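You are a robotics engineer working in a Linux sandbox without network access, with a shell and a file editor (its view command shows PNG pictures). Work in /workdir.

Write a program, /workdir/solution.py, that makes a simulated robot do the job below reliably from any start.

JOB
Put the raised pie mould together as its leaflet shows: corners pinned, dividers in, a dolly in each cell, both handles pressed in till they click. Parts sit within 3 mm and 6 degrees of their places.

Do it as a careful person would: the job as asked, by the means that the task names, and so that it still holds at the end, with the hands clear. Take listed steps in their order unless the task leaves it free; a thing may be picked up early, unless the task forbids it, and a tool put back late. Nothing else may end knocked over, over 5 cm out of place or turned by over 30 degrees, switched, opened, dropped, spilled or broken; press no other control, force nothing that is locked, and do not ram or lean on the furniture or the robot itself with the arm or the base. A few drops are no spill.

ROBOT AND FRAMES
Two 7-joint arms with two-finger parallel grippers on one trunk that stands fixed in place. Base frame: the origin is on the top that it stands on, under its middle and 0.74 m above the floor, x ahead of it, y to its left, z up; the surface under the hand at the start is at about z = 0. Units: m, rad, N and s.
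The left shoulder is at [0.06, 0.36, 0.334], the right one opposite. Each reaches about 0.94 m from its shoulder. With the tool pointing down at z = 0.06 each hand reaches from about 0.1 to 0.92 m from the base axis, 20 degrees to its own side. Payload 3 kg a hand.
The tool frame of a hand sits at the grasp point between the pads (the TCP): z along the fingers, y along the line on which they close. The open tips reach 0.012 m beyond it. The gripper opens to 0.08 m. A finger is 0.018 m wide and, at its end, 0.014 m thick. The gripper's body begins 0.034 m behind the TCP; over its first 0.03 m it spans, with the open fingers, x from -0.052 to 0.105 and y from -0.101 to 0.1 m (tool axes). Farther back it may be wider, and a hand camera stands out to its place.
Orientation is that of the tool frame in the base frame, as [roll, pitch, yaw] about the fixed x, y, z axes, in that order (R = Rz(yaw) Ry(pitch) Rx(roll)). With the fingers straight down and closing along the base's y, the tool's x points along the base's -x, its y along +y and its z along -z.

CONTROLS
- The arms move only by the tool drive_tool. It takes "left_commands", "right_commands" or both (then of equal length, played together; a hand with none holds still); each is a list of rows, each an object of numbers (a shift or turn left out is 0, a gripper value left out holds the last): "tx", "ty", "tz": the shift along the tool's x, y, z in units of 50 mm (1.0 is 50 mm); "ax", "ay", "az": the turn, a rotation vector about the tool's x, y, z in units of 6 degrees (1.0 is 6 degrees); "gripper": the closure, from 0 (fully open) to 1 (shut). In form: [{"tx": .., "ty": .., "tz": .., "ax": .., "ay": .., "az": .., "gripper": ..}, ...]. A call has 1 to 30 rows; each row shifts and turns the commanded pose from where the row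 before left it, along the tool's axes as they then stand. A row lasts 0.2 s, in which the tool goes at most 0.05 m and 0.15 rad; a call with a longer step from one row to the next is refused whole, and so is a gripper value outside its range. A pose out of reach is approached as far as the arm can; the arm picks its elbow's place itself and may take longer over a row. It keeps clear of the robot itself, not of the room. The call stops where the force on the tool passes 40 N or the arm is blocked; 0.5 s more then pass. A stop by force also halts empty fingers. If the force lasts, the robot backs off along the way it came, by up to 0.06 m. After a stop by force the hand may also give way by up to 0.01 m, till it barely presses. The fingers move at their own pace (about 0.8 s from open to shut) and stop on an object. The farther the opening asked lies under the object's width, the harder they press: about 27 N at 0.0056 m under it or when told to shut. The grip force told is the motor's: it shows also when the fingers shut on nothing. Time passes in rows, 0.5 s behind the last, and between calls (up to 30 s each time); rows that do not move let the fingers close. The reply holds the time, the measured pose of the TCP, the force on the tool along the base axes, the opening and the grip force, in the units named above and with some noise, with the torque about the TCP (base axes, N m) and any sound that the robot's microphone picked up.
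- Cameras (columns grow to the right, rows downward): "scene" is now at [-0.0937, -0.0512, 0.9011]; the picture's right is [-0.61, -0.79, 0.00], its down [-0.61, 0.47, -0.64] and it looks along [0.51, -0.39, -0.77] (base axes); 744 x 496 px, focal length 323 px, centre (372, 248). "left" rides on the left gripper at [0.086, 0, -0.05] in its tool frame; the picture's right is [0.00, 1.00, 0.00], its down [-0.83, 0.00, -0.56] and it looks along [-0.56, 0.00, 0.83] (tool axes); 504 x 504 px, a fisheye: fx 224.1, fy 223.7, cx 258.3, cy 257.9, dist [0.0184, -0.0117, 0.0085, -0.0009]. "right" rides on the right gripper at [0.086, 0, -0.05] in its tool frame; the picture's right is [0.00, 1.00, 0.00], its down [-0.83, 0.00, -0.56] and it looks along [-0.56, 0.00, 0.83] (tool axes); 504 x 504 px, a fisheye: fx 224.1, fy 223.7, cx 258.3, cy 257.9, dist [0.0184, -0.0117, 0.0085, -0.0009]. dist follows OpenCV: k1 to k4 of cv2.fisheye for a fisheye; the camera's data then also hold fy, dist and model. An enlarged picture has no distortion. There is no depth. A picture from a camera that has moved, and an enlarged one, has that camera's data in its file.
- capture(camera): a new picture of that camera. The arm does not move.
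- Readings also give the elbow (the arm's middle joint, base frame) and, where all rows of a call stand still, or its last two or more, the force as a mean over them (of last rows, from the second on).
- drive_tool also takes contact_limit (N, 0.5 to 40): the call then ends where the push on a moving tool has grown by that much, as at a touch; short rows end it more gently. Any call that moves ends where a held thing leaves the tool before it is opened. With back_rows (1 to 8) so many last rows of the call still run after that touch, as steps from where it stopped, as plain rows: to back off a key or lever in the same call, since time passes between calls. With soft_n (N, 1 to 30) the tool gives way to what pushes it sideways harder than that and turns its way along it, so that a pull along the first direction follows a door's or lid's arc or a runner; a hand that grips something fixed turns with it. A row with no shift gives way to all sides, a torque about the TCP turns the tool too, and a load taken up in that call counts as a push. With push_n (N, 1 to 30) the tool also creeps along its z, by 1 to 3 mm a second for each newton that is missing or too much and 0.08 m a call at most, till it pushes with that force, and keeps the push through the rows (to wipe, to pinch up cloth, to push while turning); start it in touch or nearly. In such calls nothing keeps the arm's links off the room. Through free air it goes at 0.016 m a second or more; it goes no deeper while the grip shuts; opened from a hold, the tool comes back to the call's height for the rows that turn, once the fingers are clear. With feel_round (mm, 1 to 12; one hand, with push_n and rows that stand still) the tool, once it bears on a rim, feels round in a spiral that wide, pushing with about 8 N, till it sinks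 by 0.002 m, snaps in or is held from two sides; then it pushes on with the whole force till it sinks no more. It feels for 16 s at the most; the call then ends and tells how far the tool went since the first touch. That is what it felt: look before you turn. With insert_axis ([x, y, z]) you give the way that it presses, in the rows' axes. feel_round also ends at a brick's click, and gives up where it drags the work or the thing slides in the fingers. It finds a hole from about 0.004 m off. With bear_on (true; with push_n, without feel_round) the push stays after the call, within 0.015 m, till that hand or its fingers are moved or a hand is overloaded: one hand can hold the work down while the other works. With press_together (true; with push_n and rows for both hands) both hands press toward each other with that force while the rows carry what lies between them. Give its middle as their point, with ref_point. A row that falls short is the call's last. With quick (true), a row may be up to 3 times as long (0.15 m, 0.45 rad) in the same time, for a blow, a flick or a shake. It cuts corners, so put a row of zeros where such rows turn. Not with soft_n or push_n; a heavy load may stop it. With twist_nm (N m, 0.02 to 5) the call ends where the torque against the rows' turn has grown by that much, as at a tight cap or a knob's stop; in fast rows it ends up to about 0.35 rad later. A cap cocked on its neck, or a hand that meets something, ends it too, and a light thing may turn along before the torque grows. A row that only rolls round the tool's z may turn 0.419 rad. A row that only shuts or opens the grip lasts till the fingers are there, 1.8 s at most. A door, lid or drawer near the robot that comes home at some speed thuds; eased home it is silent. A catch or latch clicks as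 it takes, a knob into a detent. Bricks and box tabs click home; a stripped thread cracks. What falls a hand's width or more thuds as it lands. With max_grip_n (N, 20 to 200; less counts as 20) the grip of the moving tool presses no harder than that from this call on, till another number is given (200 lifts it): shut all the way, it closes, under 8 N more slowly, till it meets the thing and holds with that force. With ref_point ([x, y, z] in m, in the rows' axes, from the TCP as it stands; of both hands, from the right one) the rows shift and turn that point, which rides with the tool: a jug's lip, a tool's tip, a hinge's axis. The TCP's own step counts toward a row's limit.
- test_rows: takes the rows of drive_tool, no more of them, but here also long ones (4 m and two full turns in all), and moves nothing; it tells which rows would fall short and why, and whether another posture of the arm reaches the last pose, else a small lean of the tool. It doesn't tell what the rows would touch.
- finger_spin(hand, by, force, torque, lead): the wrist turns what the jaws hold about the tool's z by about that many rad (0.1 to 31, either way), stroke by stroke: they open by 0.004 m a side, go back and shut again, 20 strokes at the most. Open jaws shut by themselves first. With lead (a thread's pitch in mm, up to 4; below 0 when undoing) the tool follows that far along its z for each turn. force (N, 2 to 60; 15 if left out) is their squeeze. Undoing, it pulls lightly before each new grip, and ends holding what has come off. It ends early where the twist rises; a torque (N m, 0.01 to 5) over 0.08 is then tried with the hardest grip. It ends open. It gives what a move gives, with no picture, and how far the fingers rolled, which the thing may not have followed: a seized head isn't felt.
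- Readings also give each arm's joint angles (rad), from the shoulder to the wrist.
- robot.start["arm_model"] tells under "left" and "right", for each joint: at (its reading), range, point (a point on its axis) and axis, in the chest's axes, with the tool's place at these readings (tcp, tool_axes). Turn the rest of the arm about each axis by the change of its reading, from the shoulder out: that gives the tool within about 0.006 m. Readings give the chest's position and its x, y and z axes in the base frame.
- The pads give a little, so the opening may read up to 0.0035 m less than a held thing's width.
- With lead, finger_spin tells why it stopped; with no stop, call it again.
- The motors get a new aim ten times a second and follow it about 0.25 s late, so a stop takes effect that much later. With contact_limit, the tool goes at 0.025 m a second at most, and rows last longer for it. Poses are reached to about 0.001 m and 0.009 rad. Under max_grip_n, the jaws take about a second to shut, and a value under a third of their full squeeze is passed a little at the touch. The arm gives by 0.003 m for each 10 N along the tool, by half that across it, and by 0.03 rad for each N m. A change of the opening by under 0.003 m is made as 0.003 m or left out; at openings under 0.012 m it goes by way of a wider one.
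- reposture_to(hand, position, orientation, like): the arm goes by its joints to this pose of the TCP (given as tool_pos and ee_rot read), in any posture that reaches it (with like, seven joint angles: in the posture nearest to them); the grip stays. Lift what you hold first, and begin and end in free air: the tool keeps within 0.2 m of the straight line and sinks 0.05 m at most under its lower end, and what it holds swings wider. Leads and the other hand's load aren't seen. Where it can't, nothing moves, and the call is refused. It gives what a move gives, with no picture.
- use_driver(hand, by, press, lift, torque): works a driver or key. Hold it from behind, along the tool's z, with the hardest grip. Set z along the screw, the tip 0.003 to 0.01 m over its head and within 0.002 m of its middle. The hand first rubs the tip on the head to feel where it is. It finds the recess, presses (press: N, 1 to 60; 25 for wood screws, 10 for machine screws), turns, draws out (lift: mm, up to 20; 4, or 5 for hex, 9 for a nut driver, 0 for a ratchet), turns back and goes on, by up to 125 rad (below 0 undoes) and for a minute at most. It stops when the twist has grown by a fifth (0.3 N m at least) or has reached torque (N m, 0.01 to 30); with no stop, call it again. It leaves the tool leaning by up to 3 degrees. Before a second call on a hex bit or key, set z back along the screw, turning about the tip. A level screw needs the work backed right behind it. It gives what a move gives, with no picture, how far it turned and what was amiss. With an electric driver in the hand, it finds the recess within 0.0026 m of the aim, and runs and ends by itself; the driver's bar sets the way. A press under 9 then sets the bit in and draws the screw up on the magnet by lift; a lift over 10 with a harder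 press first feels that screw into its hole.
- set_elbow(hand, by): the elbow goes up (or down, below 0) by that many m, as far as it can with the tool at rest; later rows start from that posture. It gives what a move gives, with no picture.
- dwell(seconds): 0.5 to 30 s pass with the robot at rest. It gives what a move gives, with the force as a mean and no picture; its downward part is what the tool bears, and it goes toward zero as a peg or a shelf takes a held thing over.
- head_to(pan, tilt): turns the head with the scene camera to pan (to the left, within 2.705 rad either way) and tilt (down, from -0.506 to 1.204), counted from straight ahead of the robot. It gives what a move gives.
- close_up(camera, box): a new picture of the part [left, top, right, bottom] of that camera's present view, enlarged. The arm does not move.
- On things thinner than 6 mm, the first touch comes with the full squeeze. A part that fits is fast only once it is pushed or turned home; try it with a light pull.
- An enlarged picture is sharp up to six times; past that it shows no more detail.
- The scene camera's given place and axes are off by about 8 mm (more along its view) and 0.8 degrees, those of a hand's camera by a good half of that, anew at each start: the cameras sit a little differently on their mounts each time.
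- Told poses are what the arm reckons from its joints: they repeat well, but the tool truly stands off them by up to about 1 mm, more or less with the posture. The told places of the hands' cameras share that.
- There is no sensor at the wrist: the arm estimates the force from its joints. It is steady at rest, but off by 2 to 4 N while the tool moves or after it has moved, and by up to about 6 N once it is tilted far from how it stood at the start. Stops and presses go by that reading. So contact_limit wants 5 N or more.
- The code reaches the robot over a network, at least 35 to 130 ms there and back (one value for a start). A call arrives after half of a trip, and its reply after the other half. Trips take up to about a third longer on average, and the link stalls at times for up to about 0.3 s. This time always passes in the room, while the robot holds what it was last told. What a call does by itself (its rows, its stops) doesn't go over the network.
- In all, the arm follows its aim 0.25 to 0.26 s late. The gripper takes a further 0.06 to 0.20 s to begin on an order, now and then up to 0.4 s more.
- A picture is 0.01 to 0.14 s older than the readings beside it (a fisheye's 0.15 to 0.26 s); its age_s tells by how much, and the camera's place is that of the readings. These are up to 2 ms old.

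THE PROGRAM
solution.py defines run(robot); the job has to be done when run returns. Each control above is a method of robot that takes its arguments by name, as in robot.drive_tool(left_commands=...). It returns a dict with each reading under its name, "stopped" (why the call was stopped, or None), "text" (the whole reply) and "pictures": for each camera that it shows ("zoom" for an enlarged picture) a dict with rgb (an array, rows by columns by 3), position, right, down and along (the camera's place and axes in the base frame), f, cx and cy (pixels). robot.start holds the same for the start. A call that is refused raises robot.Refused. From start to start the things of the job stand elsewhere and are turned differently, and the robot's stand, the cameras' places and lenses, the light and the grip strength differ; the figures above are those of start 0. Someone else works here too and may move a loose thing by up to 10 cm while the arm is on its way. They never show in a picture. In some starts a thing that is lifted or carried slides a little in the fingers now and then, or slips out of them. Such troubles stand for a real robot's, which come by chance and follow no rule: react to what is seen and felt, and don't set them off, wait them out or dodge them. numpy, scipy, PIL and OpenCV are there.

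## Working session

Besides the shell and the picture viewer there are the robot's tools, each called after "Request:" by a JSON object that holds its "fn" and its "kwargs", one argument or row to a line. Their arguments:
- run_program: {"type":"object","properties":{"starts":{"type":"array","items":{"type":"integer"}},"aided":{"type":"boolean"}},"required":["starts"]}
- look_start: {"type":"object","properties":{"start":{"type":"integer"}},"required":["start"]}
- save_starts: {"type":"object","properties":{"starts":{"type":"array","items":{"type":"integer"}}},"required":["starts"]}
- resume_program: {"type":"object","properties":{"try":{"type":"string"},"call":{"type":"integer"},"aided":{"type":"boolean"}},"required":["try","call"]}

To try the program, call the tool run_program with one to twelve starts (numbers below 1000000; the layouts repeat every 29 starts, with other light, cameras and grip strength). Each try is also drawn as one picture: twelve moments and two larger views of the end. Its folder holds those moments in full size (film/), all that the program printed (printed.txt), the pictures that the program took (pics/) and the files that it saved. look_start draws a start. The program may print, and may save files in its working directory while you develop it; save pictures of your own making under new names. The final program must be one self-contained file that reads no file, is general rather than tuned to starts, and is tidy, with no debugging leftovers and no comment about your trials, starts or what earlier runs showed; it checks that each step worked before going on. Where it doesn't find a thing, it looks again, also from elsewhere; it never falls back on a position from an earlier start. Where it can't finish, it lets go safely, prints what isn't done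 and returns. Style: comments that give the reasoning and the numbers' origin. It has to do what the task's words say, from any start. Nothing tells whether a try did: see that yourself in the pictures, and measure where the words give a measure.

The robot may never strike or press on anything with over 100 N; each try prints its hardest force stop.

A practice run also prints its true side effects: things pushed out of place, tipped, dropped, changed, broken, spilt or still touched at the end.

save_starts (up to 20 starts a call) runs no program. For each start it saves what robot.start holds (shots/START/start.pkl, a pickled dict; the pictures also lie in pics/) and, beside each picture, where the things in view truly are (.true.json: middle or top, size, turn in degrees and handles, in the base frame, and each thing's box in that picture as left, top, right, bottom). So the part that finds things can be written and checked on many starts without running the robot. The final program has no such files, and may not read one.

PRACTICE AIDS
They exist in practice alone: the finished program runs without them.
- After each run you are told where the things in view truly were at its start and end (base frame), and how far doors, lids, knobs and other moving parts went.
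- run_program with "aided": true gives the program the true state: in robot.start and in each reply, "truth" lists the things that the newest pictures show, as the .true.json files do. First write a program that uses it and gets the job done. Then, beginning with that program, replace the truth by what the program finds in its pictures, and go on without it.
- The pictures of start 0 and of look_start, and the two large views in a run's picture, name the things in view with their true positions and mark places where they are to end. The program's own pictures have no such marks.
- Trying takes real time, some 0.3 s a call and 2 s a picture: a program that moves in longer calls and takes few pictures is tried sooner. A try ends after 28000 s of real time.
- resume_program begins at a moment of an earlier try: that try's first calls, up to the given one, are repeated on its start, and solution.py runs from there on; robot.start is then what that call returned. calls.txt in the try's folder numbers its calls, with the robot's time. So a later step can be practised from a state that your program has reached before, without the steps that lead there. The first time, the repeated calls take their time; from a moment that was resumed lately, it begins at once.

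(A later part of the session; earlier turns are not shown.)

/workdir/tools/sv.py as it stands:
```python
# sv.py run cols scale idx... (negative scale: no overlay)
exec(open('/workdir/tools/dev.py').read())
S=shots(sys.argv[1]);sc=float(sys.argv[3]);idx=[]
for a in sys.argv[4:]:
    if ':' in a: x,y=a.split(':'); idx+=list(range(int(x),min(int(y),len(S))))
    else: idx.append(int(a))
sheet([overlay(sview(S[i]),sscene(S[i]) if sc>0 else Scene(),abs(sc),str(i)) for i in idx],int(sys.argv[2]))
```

Request:
{"fn": "run_program", "kwargs": {
  "starts": [38,52,41,34]
}}

```text
start 38: the program ran to its end; ended at 236 s after 190 calls; force stops 0; side effects: mould end is still touched; picture: runs/015_start38/film.png
truly, at the start (base frame, m): mould base middle [0.272, -0.398, 0.007], turned 175.0 degrees; long mould wall middle [0.351, -0.081, 0.044], turned -97.0 degrees; short mould wall middle [0.298, -0.018, 0.044], turned -97.0 degrees; copper divider middle [0.238, -0.011, 0.048], turned -97.0 degrees; long mould wall middle [0.41, -0.088, 0.044], turned -97.0 degrees; short mould wall middle [0.285, -0.129, 0.044], turned -97.0 degrees; copper divider middle [0.225, -0.122, 0.048], turned -97.0 degrees; corner pin middle [0.426, -0.525, 0.048], turned -89.0 degrees; corner pin middle [0.426, -0.568, 0.048], turned -89.0 degrees; corner pin middle [0.472, -0.523, 0.048], turned -89.0 degrees; corner pin middle [0.472, -0.567, 0.048], turned -89.0 degrees; pie dolly middle [0.19, -0.534, 0.045], turned -35.0 degrees; pie dolly middle [0.547, -0.598, 0.045], turned -131.0 degrees; pie dolly middle [0.29, -0.564, 0.045], turned -4.0 degrees; mould handle middle [0.381, -0.505, 0.043], turned 1.0 degrees; mould handle middle [0.382, -0.587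, 0.043], turned 1.0 degrees
truly, at the end (base frame, m): mould base middle [0.345, -0.406, 0.007], turned 175.0 degrees; long mould wall middle [0.351, -0.081, 0.044], turned -97.0 degrees; short mould wall middle [0.435, -0.414, 0.04], turned 85.0 degrees; copper divider middle [0.238, -0.011, 0.048], turned -97.0 degrees; long mould wall middle [0.41, -0.088, 0.044], turned -97.0 degrees; short mould wall middle [0.257, -0.411, 0.077], turned 84.0 degrees; copper divider middle [0.225, -0.122, 0.048], turned -97.0 degrees; corner pin middle [0.426, -0.525, 0.048], turned -89.0 degrees; corner pin middle [0.426, -0.568, 0.048], turned -89.0 degrees; corner pin middle [0.472, -0.523, 0.048], turned -89.0 degrees; corner pin middle [0.472, -0.567, 0.048], turned -89.0 degrees; pie dolly middle [0.19, -0.534, 0.045], turned -35.0 degrees; pie dolly middle [0.547, -0.598, 0.045], turned -131.0 degrees; pie dolly middle [0.29, -0.564, 0.045], turned -4.0 degrees; mould handle middle [0.381, -0.505, 0.043], turned 1.0 degrees; mould handle middle [0.382, -0.587, 0.043], turned 1.0 degrees
Starting a step again: the arm refused a move: it found no way there; nothing moved.
Starting a step again: the arm refused a move: it found no way there; nothing moved.
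Starting a step again: the arm refused a move: it found no way there; nothing moved.
Starting a step again: the arm refused a move: it found no way there; nothing moved.
Traceback (most recent call last):
  File "solution.py", line 1816, in run
    try: _run(robot)
         ~~~~^^^^^^^
  File "solution.py", line 1798, in run
    Job(robot).assemble()
    ~~~~~~~~~~~~~~~~~~~^^
  File "solution.py", line 1791, in assemble
    part = self.persist(lambda: self.move_part(kind))
  File "solution.py", line 1764, in persist
    raise Trouble(trouble)
<run_path>.Trouble: the arm refused a move: it found no way there; nothing moved

start 52: the program ran to its end; ended at 599 s after 433 calls; force stops 0; side effects: mould dolly is still touched; picture: runs/015_start52/film.png
truly, at the start (base frame, m): mould base middle [0.354, -0.098, 0.007], turned 7.0 degrees; long mould wall middle [0.323, 0.09, 0.044], turned -88.0 degrees; short mould wall middle [0.26, 0.144, 0.044], turned -88.0 degrees; copper divider middle [0.2, 0.141, 0.048], turned -88.0 degrees; long mould wall middle [0.383, 0.093, 0.044], turned -88.0 degrees; short mould wall middle [0.265, 0.032, 0.044], turned -88.0 degrees; copper divider middle [0.205, 0.029, 0.048], turned -88.0 degrees; corner pin middle [0.344, -0.451, 0.048], turned -81.0 degrees; corner pin middle [0.349, -0.494, 0.048], turned -81.0 degrees; corner pin middle [0.39, -0.443, 0.048], turned -81.0 degrees; corner pin middle [0.395, -0.486, 0.048], turned -81.0 degrees; pie dolly middle [0.152, -0.212, 0.045], turned -2.0 degrees; pie dolly middle [0.296, -0.282, 0.045], turned -178.0 degrees; pie dolly middle [0.144, -0.509, 0.045], turned 146.0 degrees; mould handle middle [0.297, -0.438, 0.043], turned 9.0 degrees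; mould handle middle [0.309, -0.519, 0.043], turned 9.0 degrees
truly, at the end (base frame, m): mould base middle [0.326, -0.104, 0.007], turned 8.0 degrees; long mould wall middle [0.33, -0.135, 0.04], turned -172.0 degrees; short mould wall middle [0.415, -0.091, 0.04], turned -82.0 degrees; copper divider middle [0.354, -0.099, 0.053], turned -82.0 degrees; long mould wall middle [0.321, -0.072, 0.04], turned 8.0 degrees; short mould wall middle [0.236, -0.116, 0.04], turned -82.0 degrees; copper divider middle [0.296, -0.108, 0.053], turned -82.0 degrees; corner pin middle [0.418, -0.123, 0.049], turned -37.0 degrees; corner pin middle [0.24, -0.147, 0.049], turned -59.0 degrees; corner pin middle [0.41, -0.06, 0.049], turned -28.0 degrees; corner pin middle [0.232, -0.084, 0.049], turned -91.0 degrees; pie dolly middle [0.326, -0.104, 0.059], turned -172.0 degrees; pie dolly middle [0.143, -0.513, 0.044], turned 149.0 degrees; mould handle middle [0.297, -0.438, 0.043], turned 9.0 degrees; pin block middle [0.349, -0.471, 0.016], turned -81.0 degrees
Starting a step again: the fingers met something at the dolly.
Starting a step again: the fingers met something at the dolly.
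Starting a step again: the fingers met something at the dolly.
Starting a step again: the fingers met something at the dolly.
Traceback (most recent call last):
  File "solution.py", line 1816, in run
    try: _run(robot)
         ~~~~^^^^^^^
  File "solution.py", line 1798, in run
    Job(robot).assemble()
    ~~~~~~~~~~~~~~~~~~~^^
  File "solution.py", line 1791, in assemble
    part = self.persist(lambda: self.move_part(kind))
  File "solution.py", line 1764, in persist
    raise Trouble(trouble)
<run_path>.Trouble: the fingers met something at the dolly

start 41: the program ran to its end; ended at 744 s after 492 calls; force stops 0; side effects: none; picture: runs/015_start41/film.png
truly, at the start (base frame, m): mould base middle [0.148, -0.677, 0.007], turned 118.0 degrees; long mould wall middle [0.346, -0.211, 0.044], turned -93.0 degrees; short mould wall middle [0.29, -0.152, 0.044], turned -93.0 degrees; copper divider middle [0.23, -0.149, 0.048], turned -93.0 degrees; long mould wall middle [0.406, -0.215, 0.044], turned -93.0 degrees; short mould wall middle [0.283, -0.264, 0.044], turned -93.0 degrees; copper divider middle [0.224, -0.261, 0.048], turned -93.0 degrees; corner pin middle [0.39, -0.731, 0.048], turned -91.0 degrees; corner pin middle [0.388, -0.774, 0.048], turned -91.0 degrees; corner pin middle [0.436, -0.731, 0.048], turned -91.0 degrees; corner pin middle [0.435, -0.774, 0.048], turned -91.0 degrees; pie dolly middle [0.259, -0.456, 0.045], turned 167.0 degrees; pie dolly middle [0.326, -0.545, 0.045], turned 99.0 degrees; pie dolly middle [0.398, -0.636, 0.045], turned -147.0 degrees; mould handle middle [0.345, -0.71, 0.043], turned -1.0 degrees; mould handle middle [0.344, -0.792, 0.043], turned -1.0 degrees
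truly, at the end (base frame, m): mould base middle [0.166, -0.67, 0.007], turned 133.0 degrees; long mould wall middle [0.142, -0.692, 0.04], turned 133.0 degrees; short mould wall middle [0.227, -0.736, 0.04], turned -137.0 degrees; copper divider middle [0.185, -0.693, 0.053], turned 43.0 degrees; long mould wall middle [0.189, -0.648, 0.04], turned -47.0 degrees; short mould wall middle [0.104, -0.604, 0.04], turned 43.0 degrees; copper divider middle [0.147, -0.648, 0.053], turned 43.0 degrees; corner pin middle [0.204, -0.758, 0.049], turned -115.0 degrees; corner pin middle [0.081, -0.626, 0.049], turned -175.0 degrees; corner pin middle [0.25, -0.715, 0.049], turned -116.0 degrees; corner pin middle [0.128, -0.583, 0.049], turned 180.0 degrees; pie dolly middle [0.208, -0.714, 0.059], turned -137.0 degrees; pie dolly middle [0.167, -0.67, 0.059], turned 133.0 degrees; pie dolly middle [0.125, -0.626, 0.059], turned 133.0 degrees; mould handle middle [0.247, -0.758, 0.025], turned -47.0 degrees; mould handle middle [0.084, -0.582, 0.025], turned -47.0 degrees
Starting a step again: the short wall is not under the fingers.

start 34: the program ran to its end; ended at 708 s after 503 calls; force stops 0; side effects: none; picture: runs/015_start34/film.png
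truly, at the start (base frame, m): mould base middle [0.33, -0.205, 0.007], turned -90.0 degrees; long mould wall middle [0.409, 0.062, 0.044], turned -94.0 degrees; short mould wall middle [0.353, 0.123, 0.044], turned -94.0 degrees; copper divider middle [0.293, 0.127, 0.048], turned -94.0 degrees; long mould wall middle [0.468, 0.057, 0.044], turned -94.0 degrees; short mould wall middle [0.344, 0.011, 0.044], turned -94.0 degrees; copper divider middle [0.285, 0.016, 0.048], turned -94.0 degrees; corner pin middle [0.374, -0.464, 0.048], turned -97.0 degrees; corner pin middle [0.368, -0.507, 0.048], turned -97.0 degrees; corner pin middle [0.42, -0.469, 0.048], turned -97.0 degrees; corner pin middle [0.414, -0.512, 0.048], turned -97.0 degrees; pie dolly middle [0.199, -0.164, 0.045], turned 170.0 degrees; pie dolly middle [0.203, -0.236, 0.045], turned -117.0 degrees; pie dolly middle [0.239, -0.477, 0.045], turned 109.0 degrees; mould handle middle [0.332, -0.44, 0.043], turned -7.0 degrees; mould handle middle [0.322, -0.521, 0.043], turned -7.0 degrees
truly, at the end (base frame, m): mould base middle [0.327, -0.206, 0.007], turned -90.0 degrees; long mould wall middle [0.36, -0.206, 0.04], turned -90.0 degrees; short mould wall middle [0.329, -0.116, 0.04], turned 180.0 degrees; copper divider middle [0.328, -0.177, 0.053], turned -180.0 degrees; long mould wall middle [0.295, -0.206, 0.04], turned 90.0 degrees; short mould wall middle [0.327, -0.296, 0.04], turned 179.0 degrees; copper divider middle [0.328, -0.235, 0.053], turned 180.0 degrees; corner pin middle [0.36, -0.117, 0.049], turned -4.0 degrees; corner pin middle [0.359, -0.297, 0.049], turned -94.0 degrees; corner pin middle [0.296, -0.116, 0.049], turned -68.0 degrees; corner pin middle [0.295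, -0.296, 0.049], turned -83.0 degrees; pie dolly middle [0.329, -0.145, 0.059], turned 179.0 degrees; pie dolly middle [0.328, -0.204, 0.059], turned -90.0 degrees; pie dolly middle [0.328, -0.266, 0.059], turned 0.0 degrees; mould handle middle [0.328, -0.086, 0.025], turned 90.0 degrees; mould handle middle [0.326, -0.326, 0.025], turned -90.0 degrees
Starting a step again: the divider is not under the fingers.
Starting a step again: the hand was stopped on its way up.
Starting a step again: the base is not where it was.
```

```bash
cd /workdir && grep -v "score\|find " runs/015_start38/log.txt | tail -75 | cut -c1-260
```

```text
[21] TROUBLE the arm refused a move: it found no way there; nothing moved
[21] route 42
[21] refused it found no way there; nothing moved [-0.606  0.094  0.01   2.822 -2.588 -0.358 -2.583] [-0.64  -0.628 -0.205  2.551 -1.917 -0.019 -1.969]
[22] route 0
[23] route 0
[24]    fit leaflet  [ 0.6 -1.1  0.  -0.1 -0.1  1.2] sup 0.27 n 224
[24]    fit leaflet  [ 0.7  0.1  0.2  0.1 -0.   1.9] sup 0.41 n 137
[24]    fit base  [ 0.7 -0.1  0.   0.1 -0.   0.1] sup 0.54 n 623
[24]    fit rack  [ 1.3 -0.8 -0.2  0.2 -1.   1.7] sup 0.52 n 1038
[24]    fit block  [ 0.5 -1.6 -0.4  0.3 -0.3  5.4] sup 0.63 n 420
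[24]    fit dolly  [ 0.7 -0.1  0.1  0.  -0.1 -3.8] sup 0.63 n 139
[24]    fit dolly  [ 0.5 -0.3 -0.1  0.  -0.1 73. ] sup 0.58 n 140
[24]    fit dolly  [ 0.9 -1.9 -0.1  0.  -0.  54.6] sup 0.65 n 116
[24] MOVE short wall base [0.09 0.  ] cost 4.1 lean 0.20 [ 0.9  0.2 -0.   1.8  0.2  1.4  0.7] [-0.7  0.1  0.1  2.8 -2.7 -0.4 -2.5] t 163.5
[24] route 29
[24] refused it found no way there; nothing moved [ 0.127 -0.759  0.335  2.201 -1.093  0.581  0.031] [-0.823 -0.598 -0.312  2.932 -2.26  -0.276 -2.102]
[24] refused it found no way there; nothing moved [-0.333 -0.677  0.002  2.567 -1.655  0.162 -1.058] [-0.823 -0.598 -0.312  2.932 -2.26  -0.276 -2.102]
[24] refused it found no way there; nothing moved [-0.784 -0.599 -0.339  2.923 -2.304 -0.264 -2.056] [-0.656  0.109  0.075  2.81  -2.65  -0.359 -2.546]
[24] refused it found no way there; nothing moved [-0.644 -0.246 -0.183  2.857 -2.539 -0.302 -2.222] [-0.656  0.109  0.075  2.81  -2.65  -0.359 -2.546]
[24] refused it found no way there; nothing moved [-0.548 -0.07  -0.147  2.833 -2.613 -0.321 -2.361] [-0.656  0.109  0.075  2.81  -2.65  -0.359 -2.546]
[24] refused it found no way there; nothing moved [-0.517  0.019 -0.126  2.824 -2.621 -0.34  -2.468] [-0.656  0.109  0.075  2.81  -2.65  -0.359 -2.546]
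[24] TROUBLE the arm refused a move: it found no way there; nothing moved
[24] route 11
[24] refused it found no way there; nothing moved [-0.517  0.019 -0.126  2.824 -2.621 -0.34  -2.468] [-0.421 -0.092 -0.078  2.609 -2.236 -0.227 -2.113]
[24] refused it found no way there; nothing moved [-0.442 -0.089 -0.061  2.611 -2.215 -0.229 -2.133] [-0.186 -0.378  0.039  2.404 -0.031  1.413 -0.142]
[24] refused it found no way there; nothing moved [-0.442 -0.089 -0.061  2.611 -2.215 -0.229 -2.133] [-0.314 -0.234 -0.011  2.507 -1.123  0.592 -1.138]
[24] refused it found no way there; nothing moved [-0.442 -0.089 -0.061  2.611 -2.215 -0.229 -2.133] [-0.378 -0.161 -0.036  2.559 -1.669  0.181 -1.635]
[25] route 0
[26] route 0
[27]    fit leaflet  [ 0.1 -0.2 -0.   0.  -0.1  2.3] sup 0.27 n 224
[27]    fit leaflet  [-0.3 -0.   0.2  0.1 -0.1 -0.6] sup 0.41 n 137
[27]    fit base  [ 0.2 -0.5 -0.4  0.1 -0.   0.1] sup 0.58 n 633
[27]    fit rack  [ 0.  -0.4  0.1  0.2 -0.4  2.7] sup 0.47 n 966
[27]    fit block  [ 0.4 -0.1 -0.4  0.1 -0.2  0.9] sup 0.65 n 416
[27]    fit dolly  [ 0.2 -0.2 -0.   0.  -0.1  7.4] sup 0.63 n 136
[27]    fit dolly  [ 0.2 -0.3 -0.1  0.   0.   7.1] sup 0.58 n 137
[27]    fit dolly  [ 0.1  0.4 -0.1  0.1 -0.  -9.6] sup 0.68 n 114
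[27] MOVE short wall base [0.09 0.  ] cost 4.1 lean 0.20 [ 0.9  0.2 -0.1  1.8  0.2  1.4  0.7] [-0.7  0.1  0.1  2.8 -2.7 -0.4 -2.5] t 192.7
[27] route 44
[27] refused it found no way there; nothing moved [ 0.771 -0.25   0.03   2.674 -0.347  1.033 -0.246] [ 0.162  0.013 -0.107  2.318 -1.463 -0.515 -2.297]
[27] refused it found no way there; nothing moved [ 0.503 -0.119 -0.072  2.492 -0.909  0.271 -1.265] [ 0.162  0.013 -0.107  2.318 -1.463 -0.515 -2.297]
[27] off posture [ 0.145 -0.001 -0.146 -0.005 -0.015  0.002  0.014]
[27] refused it found no way there; nothing moved [ 0.307  0.012 -0.253  2.313 -1.478 -0.513 -2.283] [-0.655  0.11   0.073  2.809 -2.651 -0.36  -2.547]
[27] refused it found no way there; nothing moved [-0.169  0.058 -0.096  2.566 -2.059 -0.435 -2.419] [-0.655  0.11   0.073  2.809 -2.651 -0.36  -2.547]
[27] off posture [ 0.162  0.002 -0.174  0.01   0.039 -0.01  -0.048]
[27] refused it found no way there; nothing moved [-0.25   0.086 -0.185  2.697 -2.316 -0.408 -2.531] [-0.655  0.11   0.073  2.809 -2.651 -0.36  -2.547]
[27] refused it found no way there; nothing moved [-0.431  0.101 -0.086  2.756 -2.466 -0.387 -2.564] [-0.655  0.11   0.073  2.809 -2.651 -0.36  -2.547]
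[27] TROUBLE the arm refused a move: it found no way there; nothing moved
[27] route 8
[27] refused it found no way there; nothing moved [-0.29  -0.286 -0.077  2.436 -2.224 -0.328 -1.888] [-0.186 -0.378  0.039  2.404 -0.031  1.413 -0.142]
[27] refused it found no way there; nothing moved [-0.29  -0.286 -0.077  2.436 -2.224 -0.328 -1.888] [-0.238 -0.332 -0.019  2.42  -1.127  0.542 -1.015]
[27] refused it found no way there; nothing moved [-0.29  -0.286 -0.077  2.436 -2.224 -0.328 -1.888] [-0.264 -0.309 -0.048  2.428 -1.676  0.107 -1.452]
[28] route 0
[29] route 0
[30]    fit leaflet  [ 0.7  0.8 -0.  -0.  -0.1 -0.1] sup 0.27 n 224
[30]    fit leaflet  [ 1.3  0.1  0.2  0.3  0.  -1.2] sup 0.40 n 137
[30]    fit base  [ 0.3  0.6 -0.3  0.1 -0.1 -1.5] sup 0.59 n 635
[30]    fit rack  [-0.   0.7 -0.4  0.4 -0.7 -2.5] sup 0.51 n 957
[30]    fit block  [ 0.5  0.2 -0.4  0.2 -0.1  1.7] sup 0.66 n 425
[30]    fit dolly  [ 0.3  0.7 -0.1 -0.1 -0.1 -4.5] sup 0.62 n 137
[30]    fit dolly  [ 0.   0.3 -0.1 -0.  -0.1 -1. ] sup 0.56 n 140
[30]    fit dolly  [ 0.7  0.1 -0.2  0.1  0.  19.3] sup 0.68 n 114
[30] MOVE short wall base [0.09 0.  ] cost 4.0 lean 0.20 [ 0.9  0.2 -0.   1.8  0.2  1.4  0.7] [-0.7  0.1  0.1  2.8 -2.6 -0.4 -2.5] t 220.5
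[30] route 41
[30] refused it found no way there; nothing moved [ 0.831 -0.904 -0.668  2.876 -1.211  0.3   -1.379] [-0.548 -0.093 -0.3    2.753 -2.802 -0.515 -2.486]
[30] refused it found no way there; nothing moved [ 0.831 -0.904 -0.668  2.876 -1.211  0.3   -1.379] [ 0.142 -0.499 -0.484  2.814 -2.006 -0.107 -1.932]
[30] refused it found no way there; nothing moved [ 0.454 -0.688 -0.548  2.843 -1.609  0.077 -1.641] [ 0.142 -0.499 -0.484  2.814 -2.006 -0.107 -1.932]
[30] refused it found no way there; nothing moved [-0.476 -0.098 -0.363  2.752 -2.82  -0.511 -2.459] [-0.651  0.11   0.072  2.809 -2.648 -0.359 -2.545]
[30] off posture [ 0.161 -0.003 -0.162  0.001  0.001  0.    -0.006]
[30] refused it found no way there; nothing moved [-0.403  0.003 -0.307  2.782 -2.733 -0.435 -2.508] [-0.651  0.11   0.072  2.809 -2.648 -0.359 -2.545]
[30] off posture [ 0.148 -0.002 -0.155  0.007  0.024  0.003 -0.03 ]
[30] refused it found no way there; nothing moved [-0.379  0.054 -0.272  2.803 -2.667 -0.394 -2.557] [-0.651  0.11   0.072  2.809 -2.648 -0.359 -2.545]
[30] off posture [ 0.143 -0.002 -0.153  0.007  0.035 -0.002 -0.041]
[30] refused it found no way there; nothing moved [-0.372  0.08  -0.253  2.813 -2.623 -0.379 -2.592] [-0.651  0.11   0.072  2.809 -2.648 -0.359 -2.545]
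[30] cpu 27.771163595
```

View /workdir/runs/015_start38/film.png

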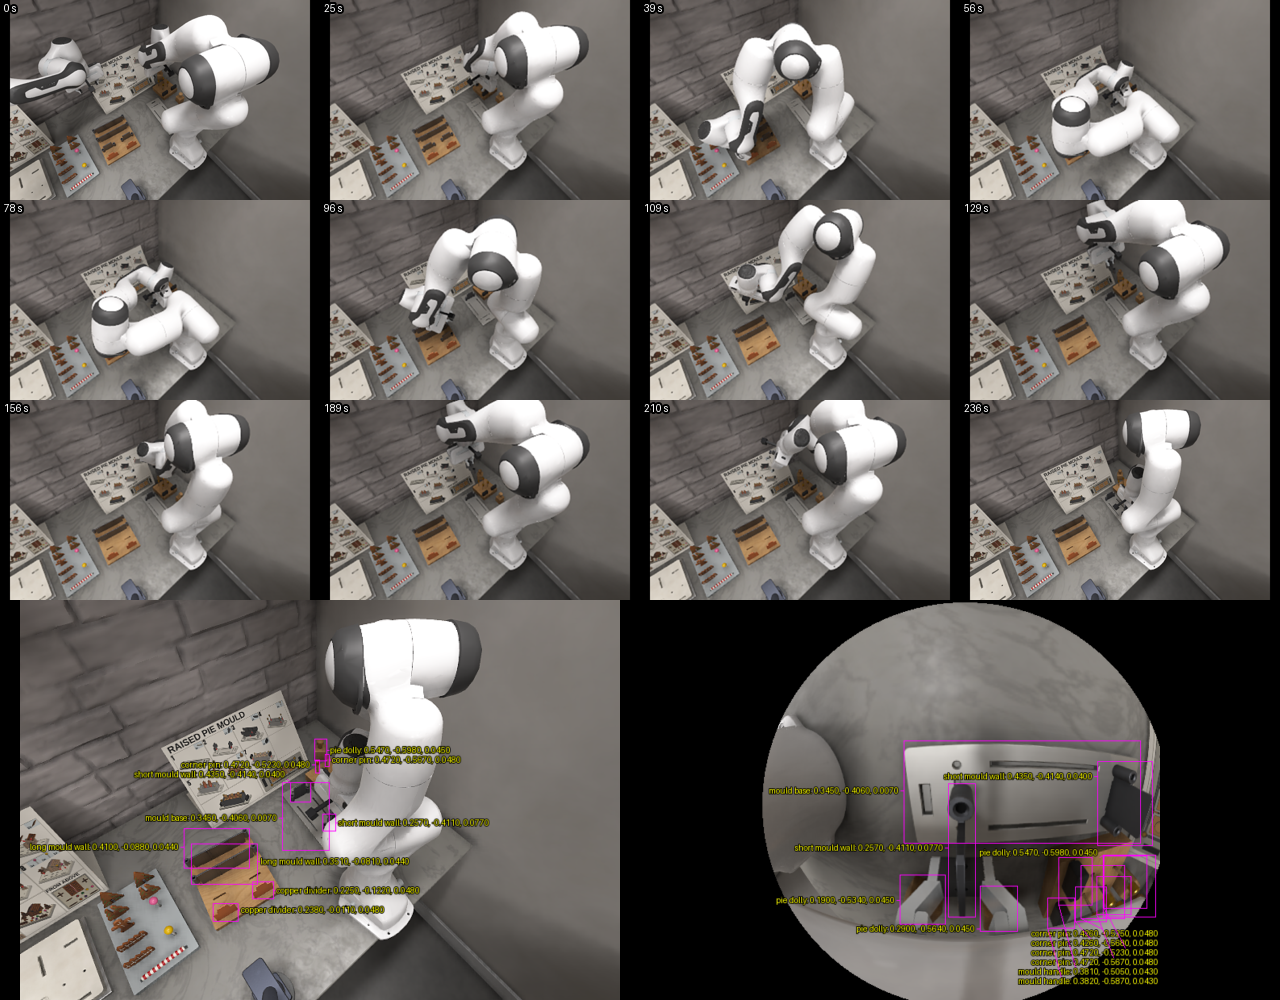

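```bash
cd /workdir && grep -v "score\|find " runs/015_start38/log.txt | head -80 | cut -c1-220; grep -c refused runs/015*/log.txt
```

```text
[0] route 0
[0] route 0
[0] route 0
[2] calibrate [ 0.6  3.1 -0.1  7.5  6.2  7.4  0.   0.   0.   0. ] 0.6308688280574397 [0.63 0.55]
[2] route 0
[3] route 0
[4] route 0
[5] side -0.724 0.63
[5]    fit leaflet  [ 3.2  4.6  0.1 -0.2  0.1 17.1] sup 0.30 n 202
[5]    fit leaflet  [ 5.8 -3.7 -0.   0.4  0.1  4.4] sup 0.29 n 124
[5]    fit leaflet  [ 3.1 -5.1 -0.   0.2 -0.  17.5] sup 0.45 n 131
[5]    fit leaflet  [ -0.8  -1.6  -0.1   0.1   0.1 -11.8] sup 0.37 n 119
[5]    fit leaflet  [ 3.  -0.4  0.   0.3  0.1  4.4] sup 0.27 n 144
[5]    fit leaflet  [ 5.6 -3.2  0.1  0.6  0.1  6.6] sup 0.30 n 125
[5]    fit leaflet  [ 3.  -5.1 -0.   0.1 -0.  18. ] sup 0.45 n 131
[5]    fit leaflet  [ -0.6  -1.2  -0.1   0.    0.1 -12.3] sup 0.36 n 119
[5]    fit leaflet  [2.8 0.9 0.1 0.1 0.  2.1] sup 0.24 n 141
[5]    fit leaflet  [ 2.5  1.5  0.1 -0.   0.   2.5] sup 0.42 n 120
[5]    fit base  [-0.5  0.9 -1.4  0.1  0.6 10.8] sup 0.74 n 553
[5]    fit base  [-8.  -0.1 -1.5  0.1  0.2 10.7] sup 0.20 n 556
[5]    fit base  [ 9.4 -1.5 -1.8  0.1  0.1 -7.2] sup 0.21 n 551
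[5]    fit base  [ 2.5 -0.  -1.6  0.  -0.2 -6.1] sup 0.26 n 560
[5]    fit base  [ 1.  -3.  -0.2  0.  -0.2 34.6] sup 0.24 n 434
[5]    fit rack  [ 1.4 -0.2  0.2  0.3 -1.1 -3.1] sup 0.49 n 1241
[5]    fit rack  [-13.1   1.    0.3  -0.1   1.2  -3.5] sup 0.37 n 1342
[5]    fit rack  [-9.7  2.2  0.2  0.3  1.4 -6.3] sup 0.32 n 1204
[5]    fit rack  [-2.3 -1.3 -0.1  0.5 -0.   5.1] sup 0.39 n 1215
[5]    fit rack  [ 16.5  -2.3  -0.1   1.    0.  -21.7] sup 0.33 n 1475
[5]    fit block  [-1.8 -2.  -1.1 -0.1 -0.1 30.4] sup 0.55 n 417
[5]    fit block  [-0.7  1.3 -0.1 -0.2 -0.  39.4] sup 0.33 n 382
[5]    fit block  [  0.9   4.5  -0.2   0.   -0.1 -20. ] sup 0.32 n 443
[5]    fit block  [10.6 -1.3  0.  -0.   0.  -1. ] sup 0.26 n 389
[5]    fit block  [  6.6   1.    0.   -0.1  -0.1 -13.8] sup 0.28 n 434
[5]    fit dolly  [-1.4 -2.2 -0.4  0.1  0.1 65.1] sup 0.43 n 134
[5]    fit dolly  [ -0.1  -0.   -0.2   0.   -0.  225. ] sup 0.55 n 133
[5]    fit dolly  [  1.7  -1.6  -0.3   0.1   0.  145.2] sup 0.43 n 114
[5]    fit dolly  [ -2.4  -0.8   0.   -0.    0.  -63.4] sup 0.28 n 144
[5]    fit dolly  [-1.7 -1.7  0.   0.  -0.1 82.2] sup 0.33 n 141
[5]    fit dolly  [-1.6 -2.3 -0.3  0.1  0.1 58.8] sup 0.44 n 136
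[5]    fit dolly  [  1.6  -1.7  -0.3   0.1   0.  136.7] sup 0.44 n 114
[5]    fit dolly  [ -1.3  -1.8   0.   -0.    0.1 -92.8] sup 0.29 n 141
[5]    fit dolly  [ 2.1  0.8  0.1  0.   0.  23.3] sup 0.36 n 126
[5]    fit dolly  [ -7.6   3.3   0.1   0.   -0.1 140.4] sup 0.25 n 143
[5]    fit dolly  [  1.3  -1.5  -0.3   0.    0.  131.5] sup 0.44 n 114
[5]    fit dolly  [ 2.3  0.9  0.  -0.   0.1 38. ] sup 0.36 n 133
[5]    fit dolly  [ -6.1   3.1   0.1   0.   -0.1 130.2] sup 0.26 n 142
[5]    fit dolly  [ -4.   -1.1   0.1   0.    0.  117.5] sup 0.33 n 128
[5]    fit dolly  [-7.1 -1.8  0.   0.1 -0.1 51.5] sup 0.35 n 135
[5] route 0
[6] route 0
[7] route 0
[8] calibrate [-0.  -0.3  0.5 -6.1 -2.1 -4.9 -2.7  1.6 -0.4  1. ] 0.8333219267204776 [0.58 0.38 0.8  0.75 0.79]
[8] MOVE short wall base [-0.09  0.  ] cost 1.7 lean 0.30 [ 0.1 -0.   0.9  2.5 -0.1  1.  -0.4] [-1.5 -1.3  1.3  2.8  1.3  1.7  0.4] t 30.0
[8] route 0
[9]    fit rack  [ 2.4 -1.  -0.9  1.5  3.4  3.6] sup 0.51 n 2117
[10]    fit short wall  [ 0.6 -0.3  0.8 -2.3  1.8 -2.1] sup 0.56 n 482
[10]       miss [-0.1  0.1 -0.4] lag [0.4 0.3] [ 2.  5. -1.] [ 0.1 -0.6  0.1]
[10]    gap 0.0041 [ 0.3 -0.9 -0.1]
[10] route 11
[11]    fit short wall held [-0.8  0.2  0.2  2.5  6.6 -5.9] sup 0.72 n 235
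[11]    fit short wall held [-0.9  0.2  0.3  2.8  6.4 -6.1] sup 0.73 n 234
[11]    fit base  [ 0.7 -0.2  0.1  0.2  0.5  2.1] sup 0.75 n 577
[12]    fit short wall held [-0.3 -0.5 -0.1 -1.9  0.5  1.2] sup 0.73 n 349
[12]    fit short wall held [-0.3 -0.5 -0.1 -1.6  0.5  1.5] sup 0.73 n 351
[12]    fit base alone [ 0.   0.1  0.  -2.   0.9 -1.5] sup 0.75 n 1159
[12]       miss [0.3 0.2 0.5] lag [-0.  -0.5] [-0.  2.  2.] [-2.9 -0.6 -1.7]
[12]    seat [ 0.249 -0.043 -0.294] [-1.3 -0.6  0.1]
[13]    fit short wall  [ 0.3  0.3 -0.9  6.   5.4  1.4] sup 0.58 n 373
[13] tow 37.0 [-0.075  0.   ] 3.821969079456164e-18
[13] route 0
[14]    fit base  [ 0.5  0.2 -0.3  0.3 -0.3  1.2] sup 0.79 n 883
[15]    fit short wall  [  0.3   0.2  -0.2   4.1 -10.4  -1.4] sup 0.55 n 395
[15]       miss [-0.3 -0.5  0.1] lag [0.3 0.2] [ 2. -2. -2.] [-1.2  0.  -1.3]
[15]    gap 0.0041 [-2.1  0.3 -1.2]
[15]    towed [-7.4 -0.5 -1.6] 0.0041 [-0.001 -0.    -0.   ]
[16]    fit base  [-0.8 -0.1 -0.4  1.8  0.8  8. ] sup 0.80 n 876
[16] MOVE short wall base [0.09 0.  ] cost 4.5 lean 0.20 [-1.8  0.4  2.6  2.8 -0.4  0.9 -0.3] [-0.7  0.1  0.1  2.8 -2.7 -0.4 -2.5] t 88.2
[16] route 46
[16] off posture [ 0.154 -0.005 -0.152  0.001  0.008 -0.004 -0.012]
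[17]    fit rack  [-0.8 -0.2 -0.9  0.3  2.4 -4.3] sup 0.53 n 1755
runs/015_start34/log.txt:5
runs/015_start38/log.txt:47
runs/015_start41/log.txt:8
runs/015_start52/log.txt:2
```

```bash
cd /workdir && grep -v "score\|find " runs/015_start52/log.txt | awk '/MOVE dolly/{n++} n>=3' | head -60 | cut -c1-220
```

```text
[83] MOVE dolly None [ 0.406 -0.308] cost 6.2 lean 0.08 [-1.7 -1.7  1.6  2.8  0.9  1.8 -0. ] [-1.5 -0.8  1.8  2.2  0.4  1.4  0.6] t 458.0
[83] route 10
[84]    fit dolly  [ 3.5  0.9  0.6  0.9  0.1 36.5] sup 0.61 n 521
[85]    fit dolly  [ -0.9  -0.2  -0.5  -0.4   1.3 -10.1] sup 0.57 n 436
[85] TROUBLE the fingers met something at the dolly
[85] route 30
[86] route 0
[87] route 0
[88]    fit leaflet  [ 3.7  0.5  0.1 -0.7  0.1  9.1] sup 0.34 n 224
[88]    fit leaflet  [ 0.7  3.2  0.3 -0.3  0.   4.6] sup 0.37 n 95
[88]    fit base  [ 0.5 -0.4 -1.5 -0.1  0.1  1.9] sup 0.49 n 1243
[88]    fit rack  [ 0.3 -1.5  1.   0.6  0.6 -0.6] sup 0.48 n 559
[88]    fit block  [ 1.3 -0.5 -0.5 -0.   0.1 -1.6] sup 0.63 n 264
[88]    fit dolly  [ 1.9 -2.9 -0.2  0.  -0.  10.2] sup 0.54 n 128
[88] MOVE dolly None [ 0.406 -0.308] cost 6.1 lean 0.08 [ 1.5  1.6 -1.6  2.8  0.9  1.7  0. ] [ 1.6  0.8 -1.3  2.2  0.4  1.4  0.6] t 484.5
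[88] route 66
[89]    fit dolly  [-2.3  0.6  1.   0.1  1.3 19. ] sup 0.57 n 512
[90]    fit dolly  [  0.9   0.8  -1.3  -0.4   0.7 -18.1] sup 0.52 n 440
[90] TROUBLE the fingers met something at the dolly
[90] route 108
[91] route 0
[92] route 0
[93]    fit leaflet  [-1.2 -0.4 -0.  -0.4 -0.  -5. ] sup 0.33 n 224
[93]    fit leaflet  [-1.   1.6  0.1 -0.  -0.   3.4] sup 0.39 n 94
[93]    fit base  [-0.5 -0.3 -1.2  0.2  0.1 -0.2] sup 0.52 n 1225
[93]    fit rack  [ 0.1  0.1  0.2  0.6 -0.1 -1.5] sup 0.53 n 558
[93]    fit block  [-1.1  0.2 -0.5  0.1  0.1  2.1] sup 0.51 n 270
[93]    fit dolly  [  0.9  -2.1  -0.    0.1  -0.  -20.5] sup 0.51 n 133
[93] MOVE dolly None [ 0.406 -0.308] cost 6.2 lean 0.08 [ 1.5  1.6 -1.6  2.8  0.9  1.8  0. ] [ 1.6  0.8 -1.3  2.2  0.4  1.4  0.6] t 516.3
[93] route 64
[93] refused it found no way there; nothing moved [ 0.838  0.18  -0.026  1.789  0.227  1.389  0.745] [ 1.675 -0.047 -1.533  2.737  1.356  2.277  0.198]
[93] refused it found no way there; nothing moved [ 1.25   0.061 -0.773  2.265  0.789  1.827  0.473] [ 1.675 -0.047 -1.533  2.737  1.356  2.277  0.198]
[93] off posture [-0.322 -0.007  0.322  0.002 -0.001 -0.006  0.004]
[93] off posture [-0.635  0.049  0.636 -0.006  0.014  0.044 -0.01 ]
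[94]    fit dolly  [-2.4  0.6  0.9  1.6  0.4 54.2] sup 0.53 n 513
[95]    fit dolly  [  1.6   0.6  -0.3  -1.5   0.4 -18.2] sup 0.56 n 446
[95] TROUBLE the fingers met something at the dolly
[95] route 57
[96] route 0
[97] route 0
[98]    fit leaflet  [ 0.3 -0.1  0.2 -0.4 -0.   1.5] sup 0.38 n 224
[98]    fit leaflet  [ 0.6 -0.   0.1  0.1  0.   0.8] sup 0.36 n 94
[98]    fit base  [ 0.5 -0.5  0.3  0.5  0.2  0.5] sup 0.48 n 1315
[98]    fit rack  [ 0.4 -0.7  0.5  0.3 -0.1  0.5] sup 0.49 n 559
[98]    fit block  [-0.1  0.4 -0.5  0.1  0.1 -6.3] sup 0.52 n 271
[98]    fit dolly  [ 0.3 -0.9 -0.1  0.1  0.  22.3] sup 0.52 n 125
[98] MOVE dolly None [ 0.406 -0.308] cost 6.5 lean 0.08 [ 1.5  1.6 -1.6  2.8  0.9  1.7  0. ] [ 1.6  0.8 -1.3  2.2  0.4  1.4  0.6] t 550.4
[98] route 78
[99]    fit dolly  [-1.7 -1.1  0.7 -0.4  0.6 30. ] sup 0.61 n 510
[100]    fit dolly  [ 0.6  0.5  0.3 -0.6  0.4 -7.1] sup 0.59 n 437
[100] TROUBLE the fingers met something at the dolly
[100] route 38
[101] route 0
[102] route 0
[103]    fit leaflet  [ 0.5  1.2 -0.1 -0.6  0.   3.1] sup 0.36 n 224
[103]    fit leaflet  [-0.1  1.   0.1  0.1 -0.  -0.6] sup 0.34 n 94
[103]    fit base  [-0.2  1.1 -2.2  0.3 -0.   1.1] sup 0.51 n 1248
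[103]    fit rack  [-0.3  1.3  0.1  0.8  0.1 -0.6] sup 0.53 n 558
[103]    fit block  [ 2.  -0.3 -0.6  0.1  0.2  5.6] sup 0.71 n 260
[103]    fit dolly  [ 2.8 -1.2 -0.5  0.   0.  -9.2] sup 0.53 n 129
```

```bash
cd /workdir && python tools/sv.py runs/015_start52 2 1 83 84 2>&1 | tail -3; cat tools/dev.py; tail -12 runs/015_start52/calls.txt | cut -c1-300; ls runs/015_start52 runs/015_start52/film
```

```text
    S=shots(sys.argv[1]);sc=float(sys.argv[3]);idx=[]
  File "<string>", line 53, in shots
IndexError: list index out of range
import pickle,sys,time
import glob
note=print
for f in sorted(glob.glob('/workdir/src/*.py')): exec(compile(open(f).read(),f,'exec'))
np.set_printoptions(precision=3,suppress=True,linewidth=200)
def told(p):
    T=np.eye(4);R=np.stack([p['right'],p['down'],p['along']],1);u,_,v=np.linalg.svd(R);T[:3,:3]=u@v;T[:3,3]=p['position'];return T
def tool(r,h):
    T=np.eye(4);T[:3,:3]=Rotation.from_euler('xyz',r[h+'_ee_rot']).as_matrix();T[:3,3]=r[h+'_tool_pos'];return T
def six(x): return pose(x[:3],x[3:6])
def draw(view,items,sc=2,txt=''):
    im=cv2.resize((255*(view.rgb/255.)**.75).astype(np.uint8),None,fx=sc,fy=sc,interpolation=cv2.INTER_CUBIC)
    for k,(shape,T,scr) in enumerate(items):
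        for u in seen_edges(view,shape,T,scr)[1]:
            x,y=np.rint((u+.5)*sc-.5).astype(int); im[y,x]=[(0,255,0),(255,0,255),(0,255,255),(255,255,0)][k%4]
    cv2.putText(im,txt,(3,14),0,.45,(255,255,0))
    return im
def sheet(ims,cols,f='/workdir/view/a.png'):
    h=max(i.shape[0] for i in ims);w=max(i.shape[1] for i in ims)
    ims=[np.pad(i,((0,h-i.shape[0]),(0,w-i.shape[1]),(0,0))) for i in ims]
    while len(ims)%cols: ims.append(ims[0]*0)
    cv2.imwrite(f,np.vstack([np.hstack(ims[i:i+cols]) for i in range(0,len(ims),cols)])[...,::-1])
def dimfit(make,dims,sig,sights,spread,x0=None,its=(4,3,2,1.5,1,1)):
    "sights: (view, place(x), screens); joint fit of dims (dict, mm) and x"
    keys=list(sig);x=np.zeros(len(spread)) if x0 is None else x0.copy();d0=dict(dims);dims=dict(dims)
    for gate in its:
        sh=make(**dims);alt=[make(**{**dims,k:dims[k]+1e-4}) for k in keys];A=[];r=[];w=[]
        for view,place,scr in sights:
            T=place(x);eye=inv(T)[:3,3];con=lambda s:s.points+s.radius[:,None]*unit(np.cross(s.along,s.points-eye))
            P,uv,run=seen_edges(view,sh,T,scr)
            if not len(P): continue
            from scipy.spatial import cKDTree
            idx=cKDTree(con(sh)).query(P)[1];n=run[:,::-1]*[-1,1]
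            J=[((view.pixels(apply(place(x+d),P))-uv)*n).sum(1)/1e-6 for d in 1e-6*np.eye(len(x))]+[((view.pixels(apply(T,con(s)[idx]))-uv)*n).sum(1)/1e-4 if len(s.points)==len(sh.points) else 0*idx for s in alt]
            c=edge_strength(view,uv,run,np.full(len(P),10.),81);l,m,rr=c[:,:-2],c[:,1:-1],c[:,2:]
            wh=(np.arange(1,80)-40+np.clip((rr-l)/np.maximum(2*(2*m-l-rr),1e-9),-1,1))/4
            near=((m>l)&(m>=rr))*m*m/(m*m+.035**2)*np.exp(-.5*(wh/gate)**2);k=near.argmax(1);i=np.arange(len(P))
            A.append(np.stack(J,1));r.append(wh[i,k]);w.append(near[i,k])
        A,r,w=map(np.concatenate,(A,r,w));pr=np.r_[spread,[sig[k] for k in keys]]**-2.
        H=(A.T*w)@A+np.diag(pr);s=np.linalg.solve(H,(A.T*w)@r-pr*np.r_[x,[dims[k]-d0[k] for k in keys]])
        x+=s[:len(x)]
        for k,v in zip(keys,s[len(x):]): dims[k]+=v
    print('support %.2f rms %.2f'%(w.mean(),np.sqrt((w*r*r).sum()/w.sum())),' '.join('%s=%.2f(%.2f)'%(k,dims[k],e) for k,e in zip(keys,np.sqrt(np.diag(np.linalg.inv(H)))[len(x):])))
    return dims,x
sys.path.insert(0,'/workdir/tools')
from plot import truth
def tpose(t): return flat(*t['centre'][:2],t['foot_top_z'][0],np.radians(t['yaw']))
def calview(p,run):
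    M,Mn=pickle.load(open('/workdir/exp/mount.pkl','rb'))[run,p['hand']];return View(p,told(p)@inv(Mn)@M)
keep=lambda *a:None
SH={'leaflet':LEAFLET,'base':BASE,'rack':RACK,'block':BLOCK,**{k.name:k.shape for k in ORDER}};KD={k.name:k for k in ORDER}
def shots(run):
    return pickle.load(open(sorted(glob.glob(f'/workdir/runs/*{run}/shots.pkl'))[-1],'rb'))
def sview(s):
    return View({**s['data'],'rgb':cv2.imdecode(s['png'],1)},s['camera'],[(sh,inv(s['mount'])@T) for sh,T in hand_shapes(s['gap'])[:3]])
def sscene(s):
    sc=Scene();sc.things=[Thing(n,SH[n],T,None,KD.get(n)) for n,T,h in s['things']]
    for t,(n,T,h) in zip(sc.things,s['things']):
        t.held=h=='right'
        if h and h!='right': t.put(T,next(o for o in sc.things if o.name==h))
    if s['room']: sc.side,sc.back,sc.left=s['room']
    return sc
def overlay(v,sc,scale=1.5,txt=''):
    it=[(t.shape,inv(v.camera)@t.pose) for t in sc.things]
    return draw(v,[(*a,v.hand+[b for b in it if b is not a]) for a in it],scale,txt)
420 579.3 s capture
421 581.0 s reposture_to
422 581.1 s capture
423 586.2 s drive_tool
424 590.0 s reposture_to
425 591.9 s reposture_to
426 592.9 s reposture_to
427 593.0 s close_up
428 594.2 s drive_tool
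429 597.0 s drive_tool
430 597.0 s close_up
431 599.2 s drive_tool
runs/015_start52:
calls.txt
film
film.png
log.txt
pics
printed.txt
shots.pkl
solution.py

runs/015_start52/film:
00_0s.png
01_28s.png
02_67s.png
03_93s.png
04_117s.png
05_145s.png
06_200s.png
07_252s.png
08_316s.png
09_391s.png
10_535s.png
11_599s.png
```

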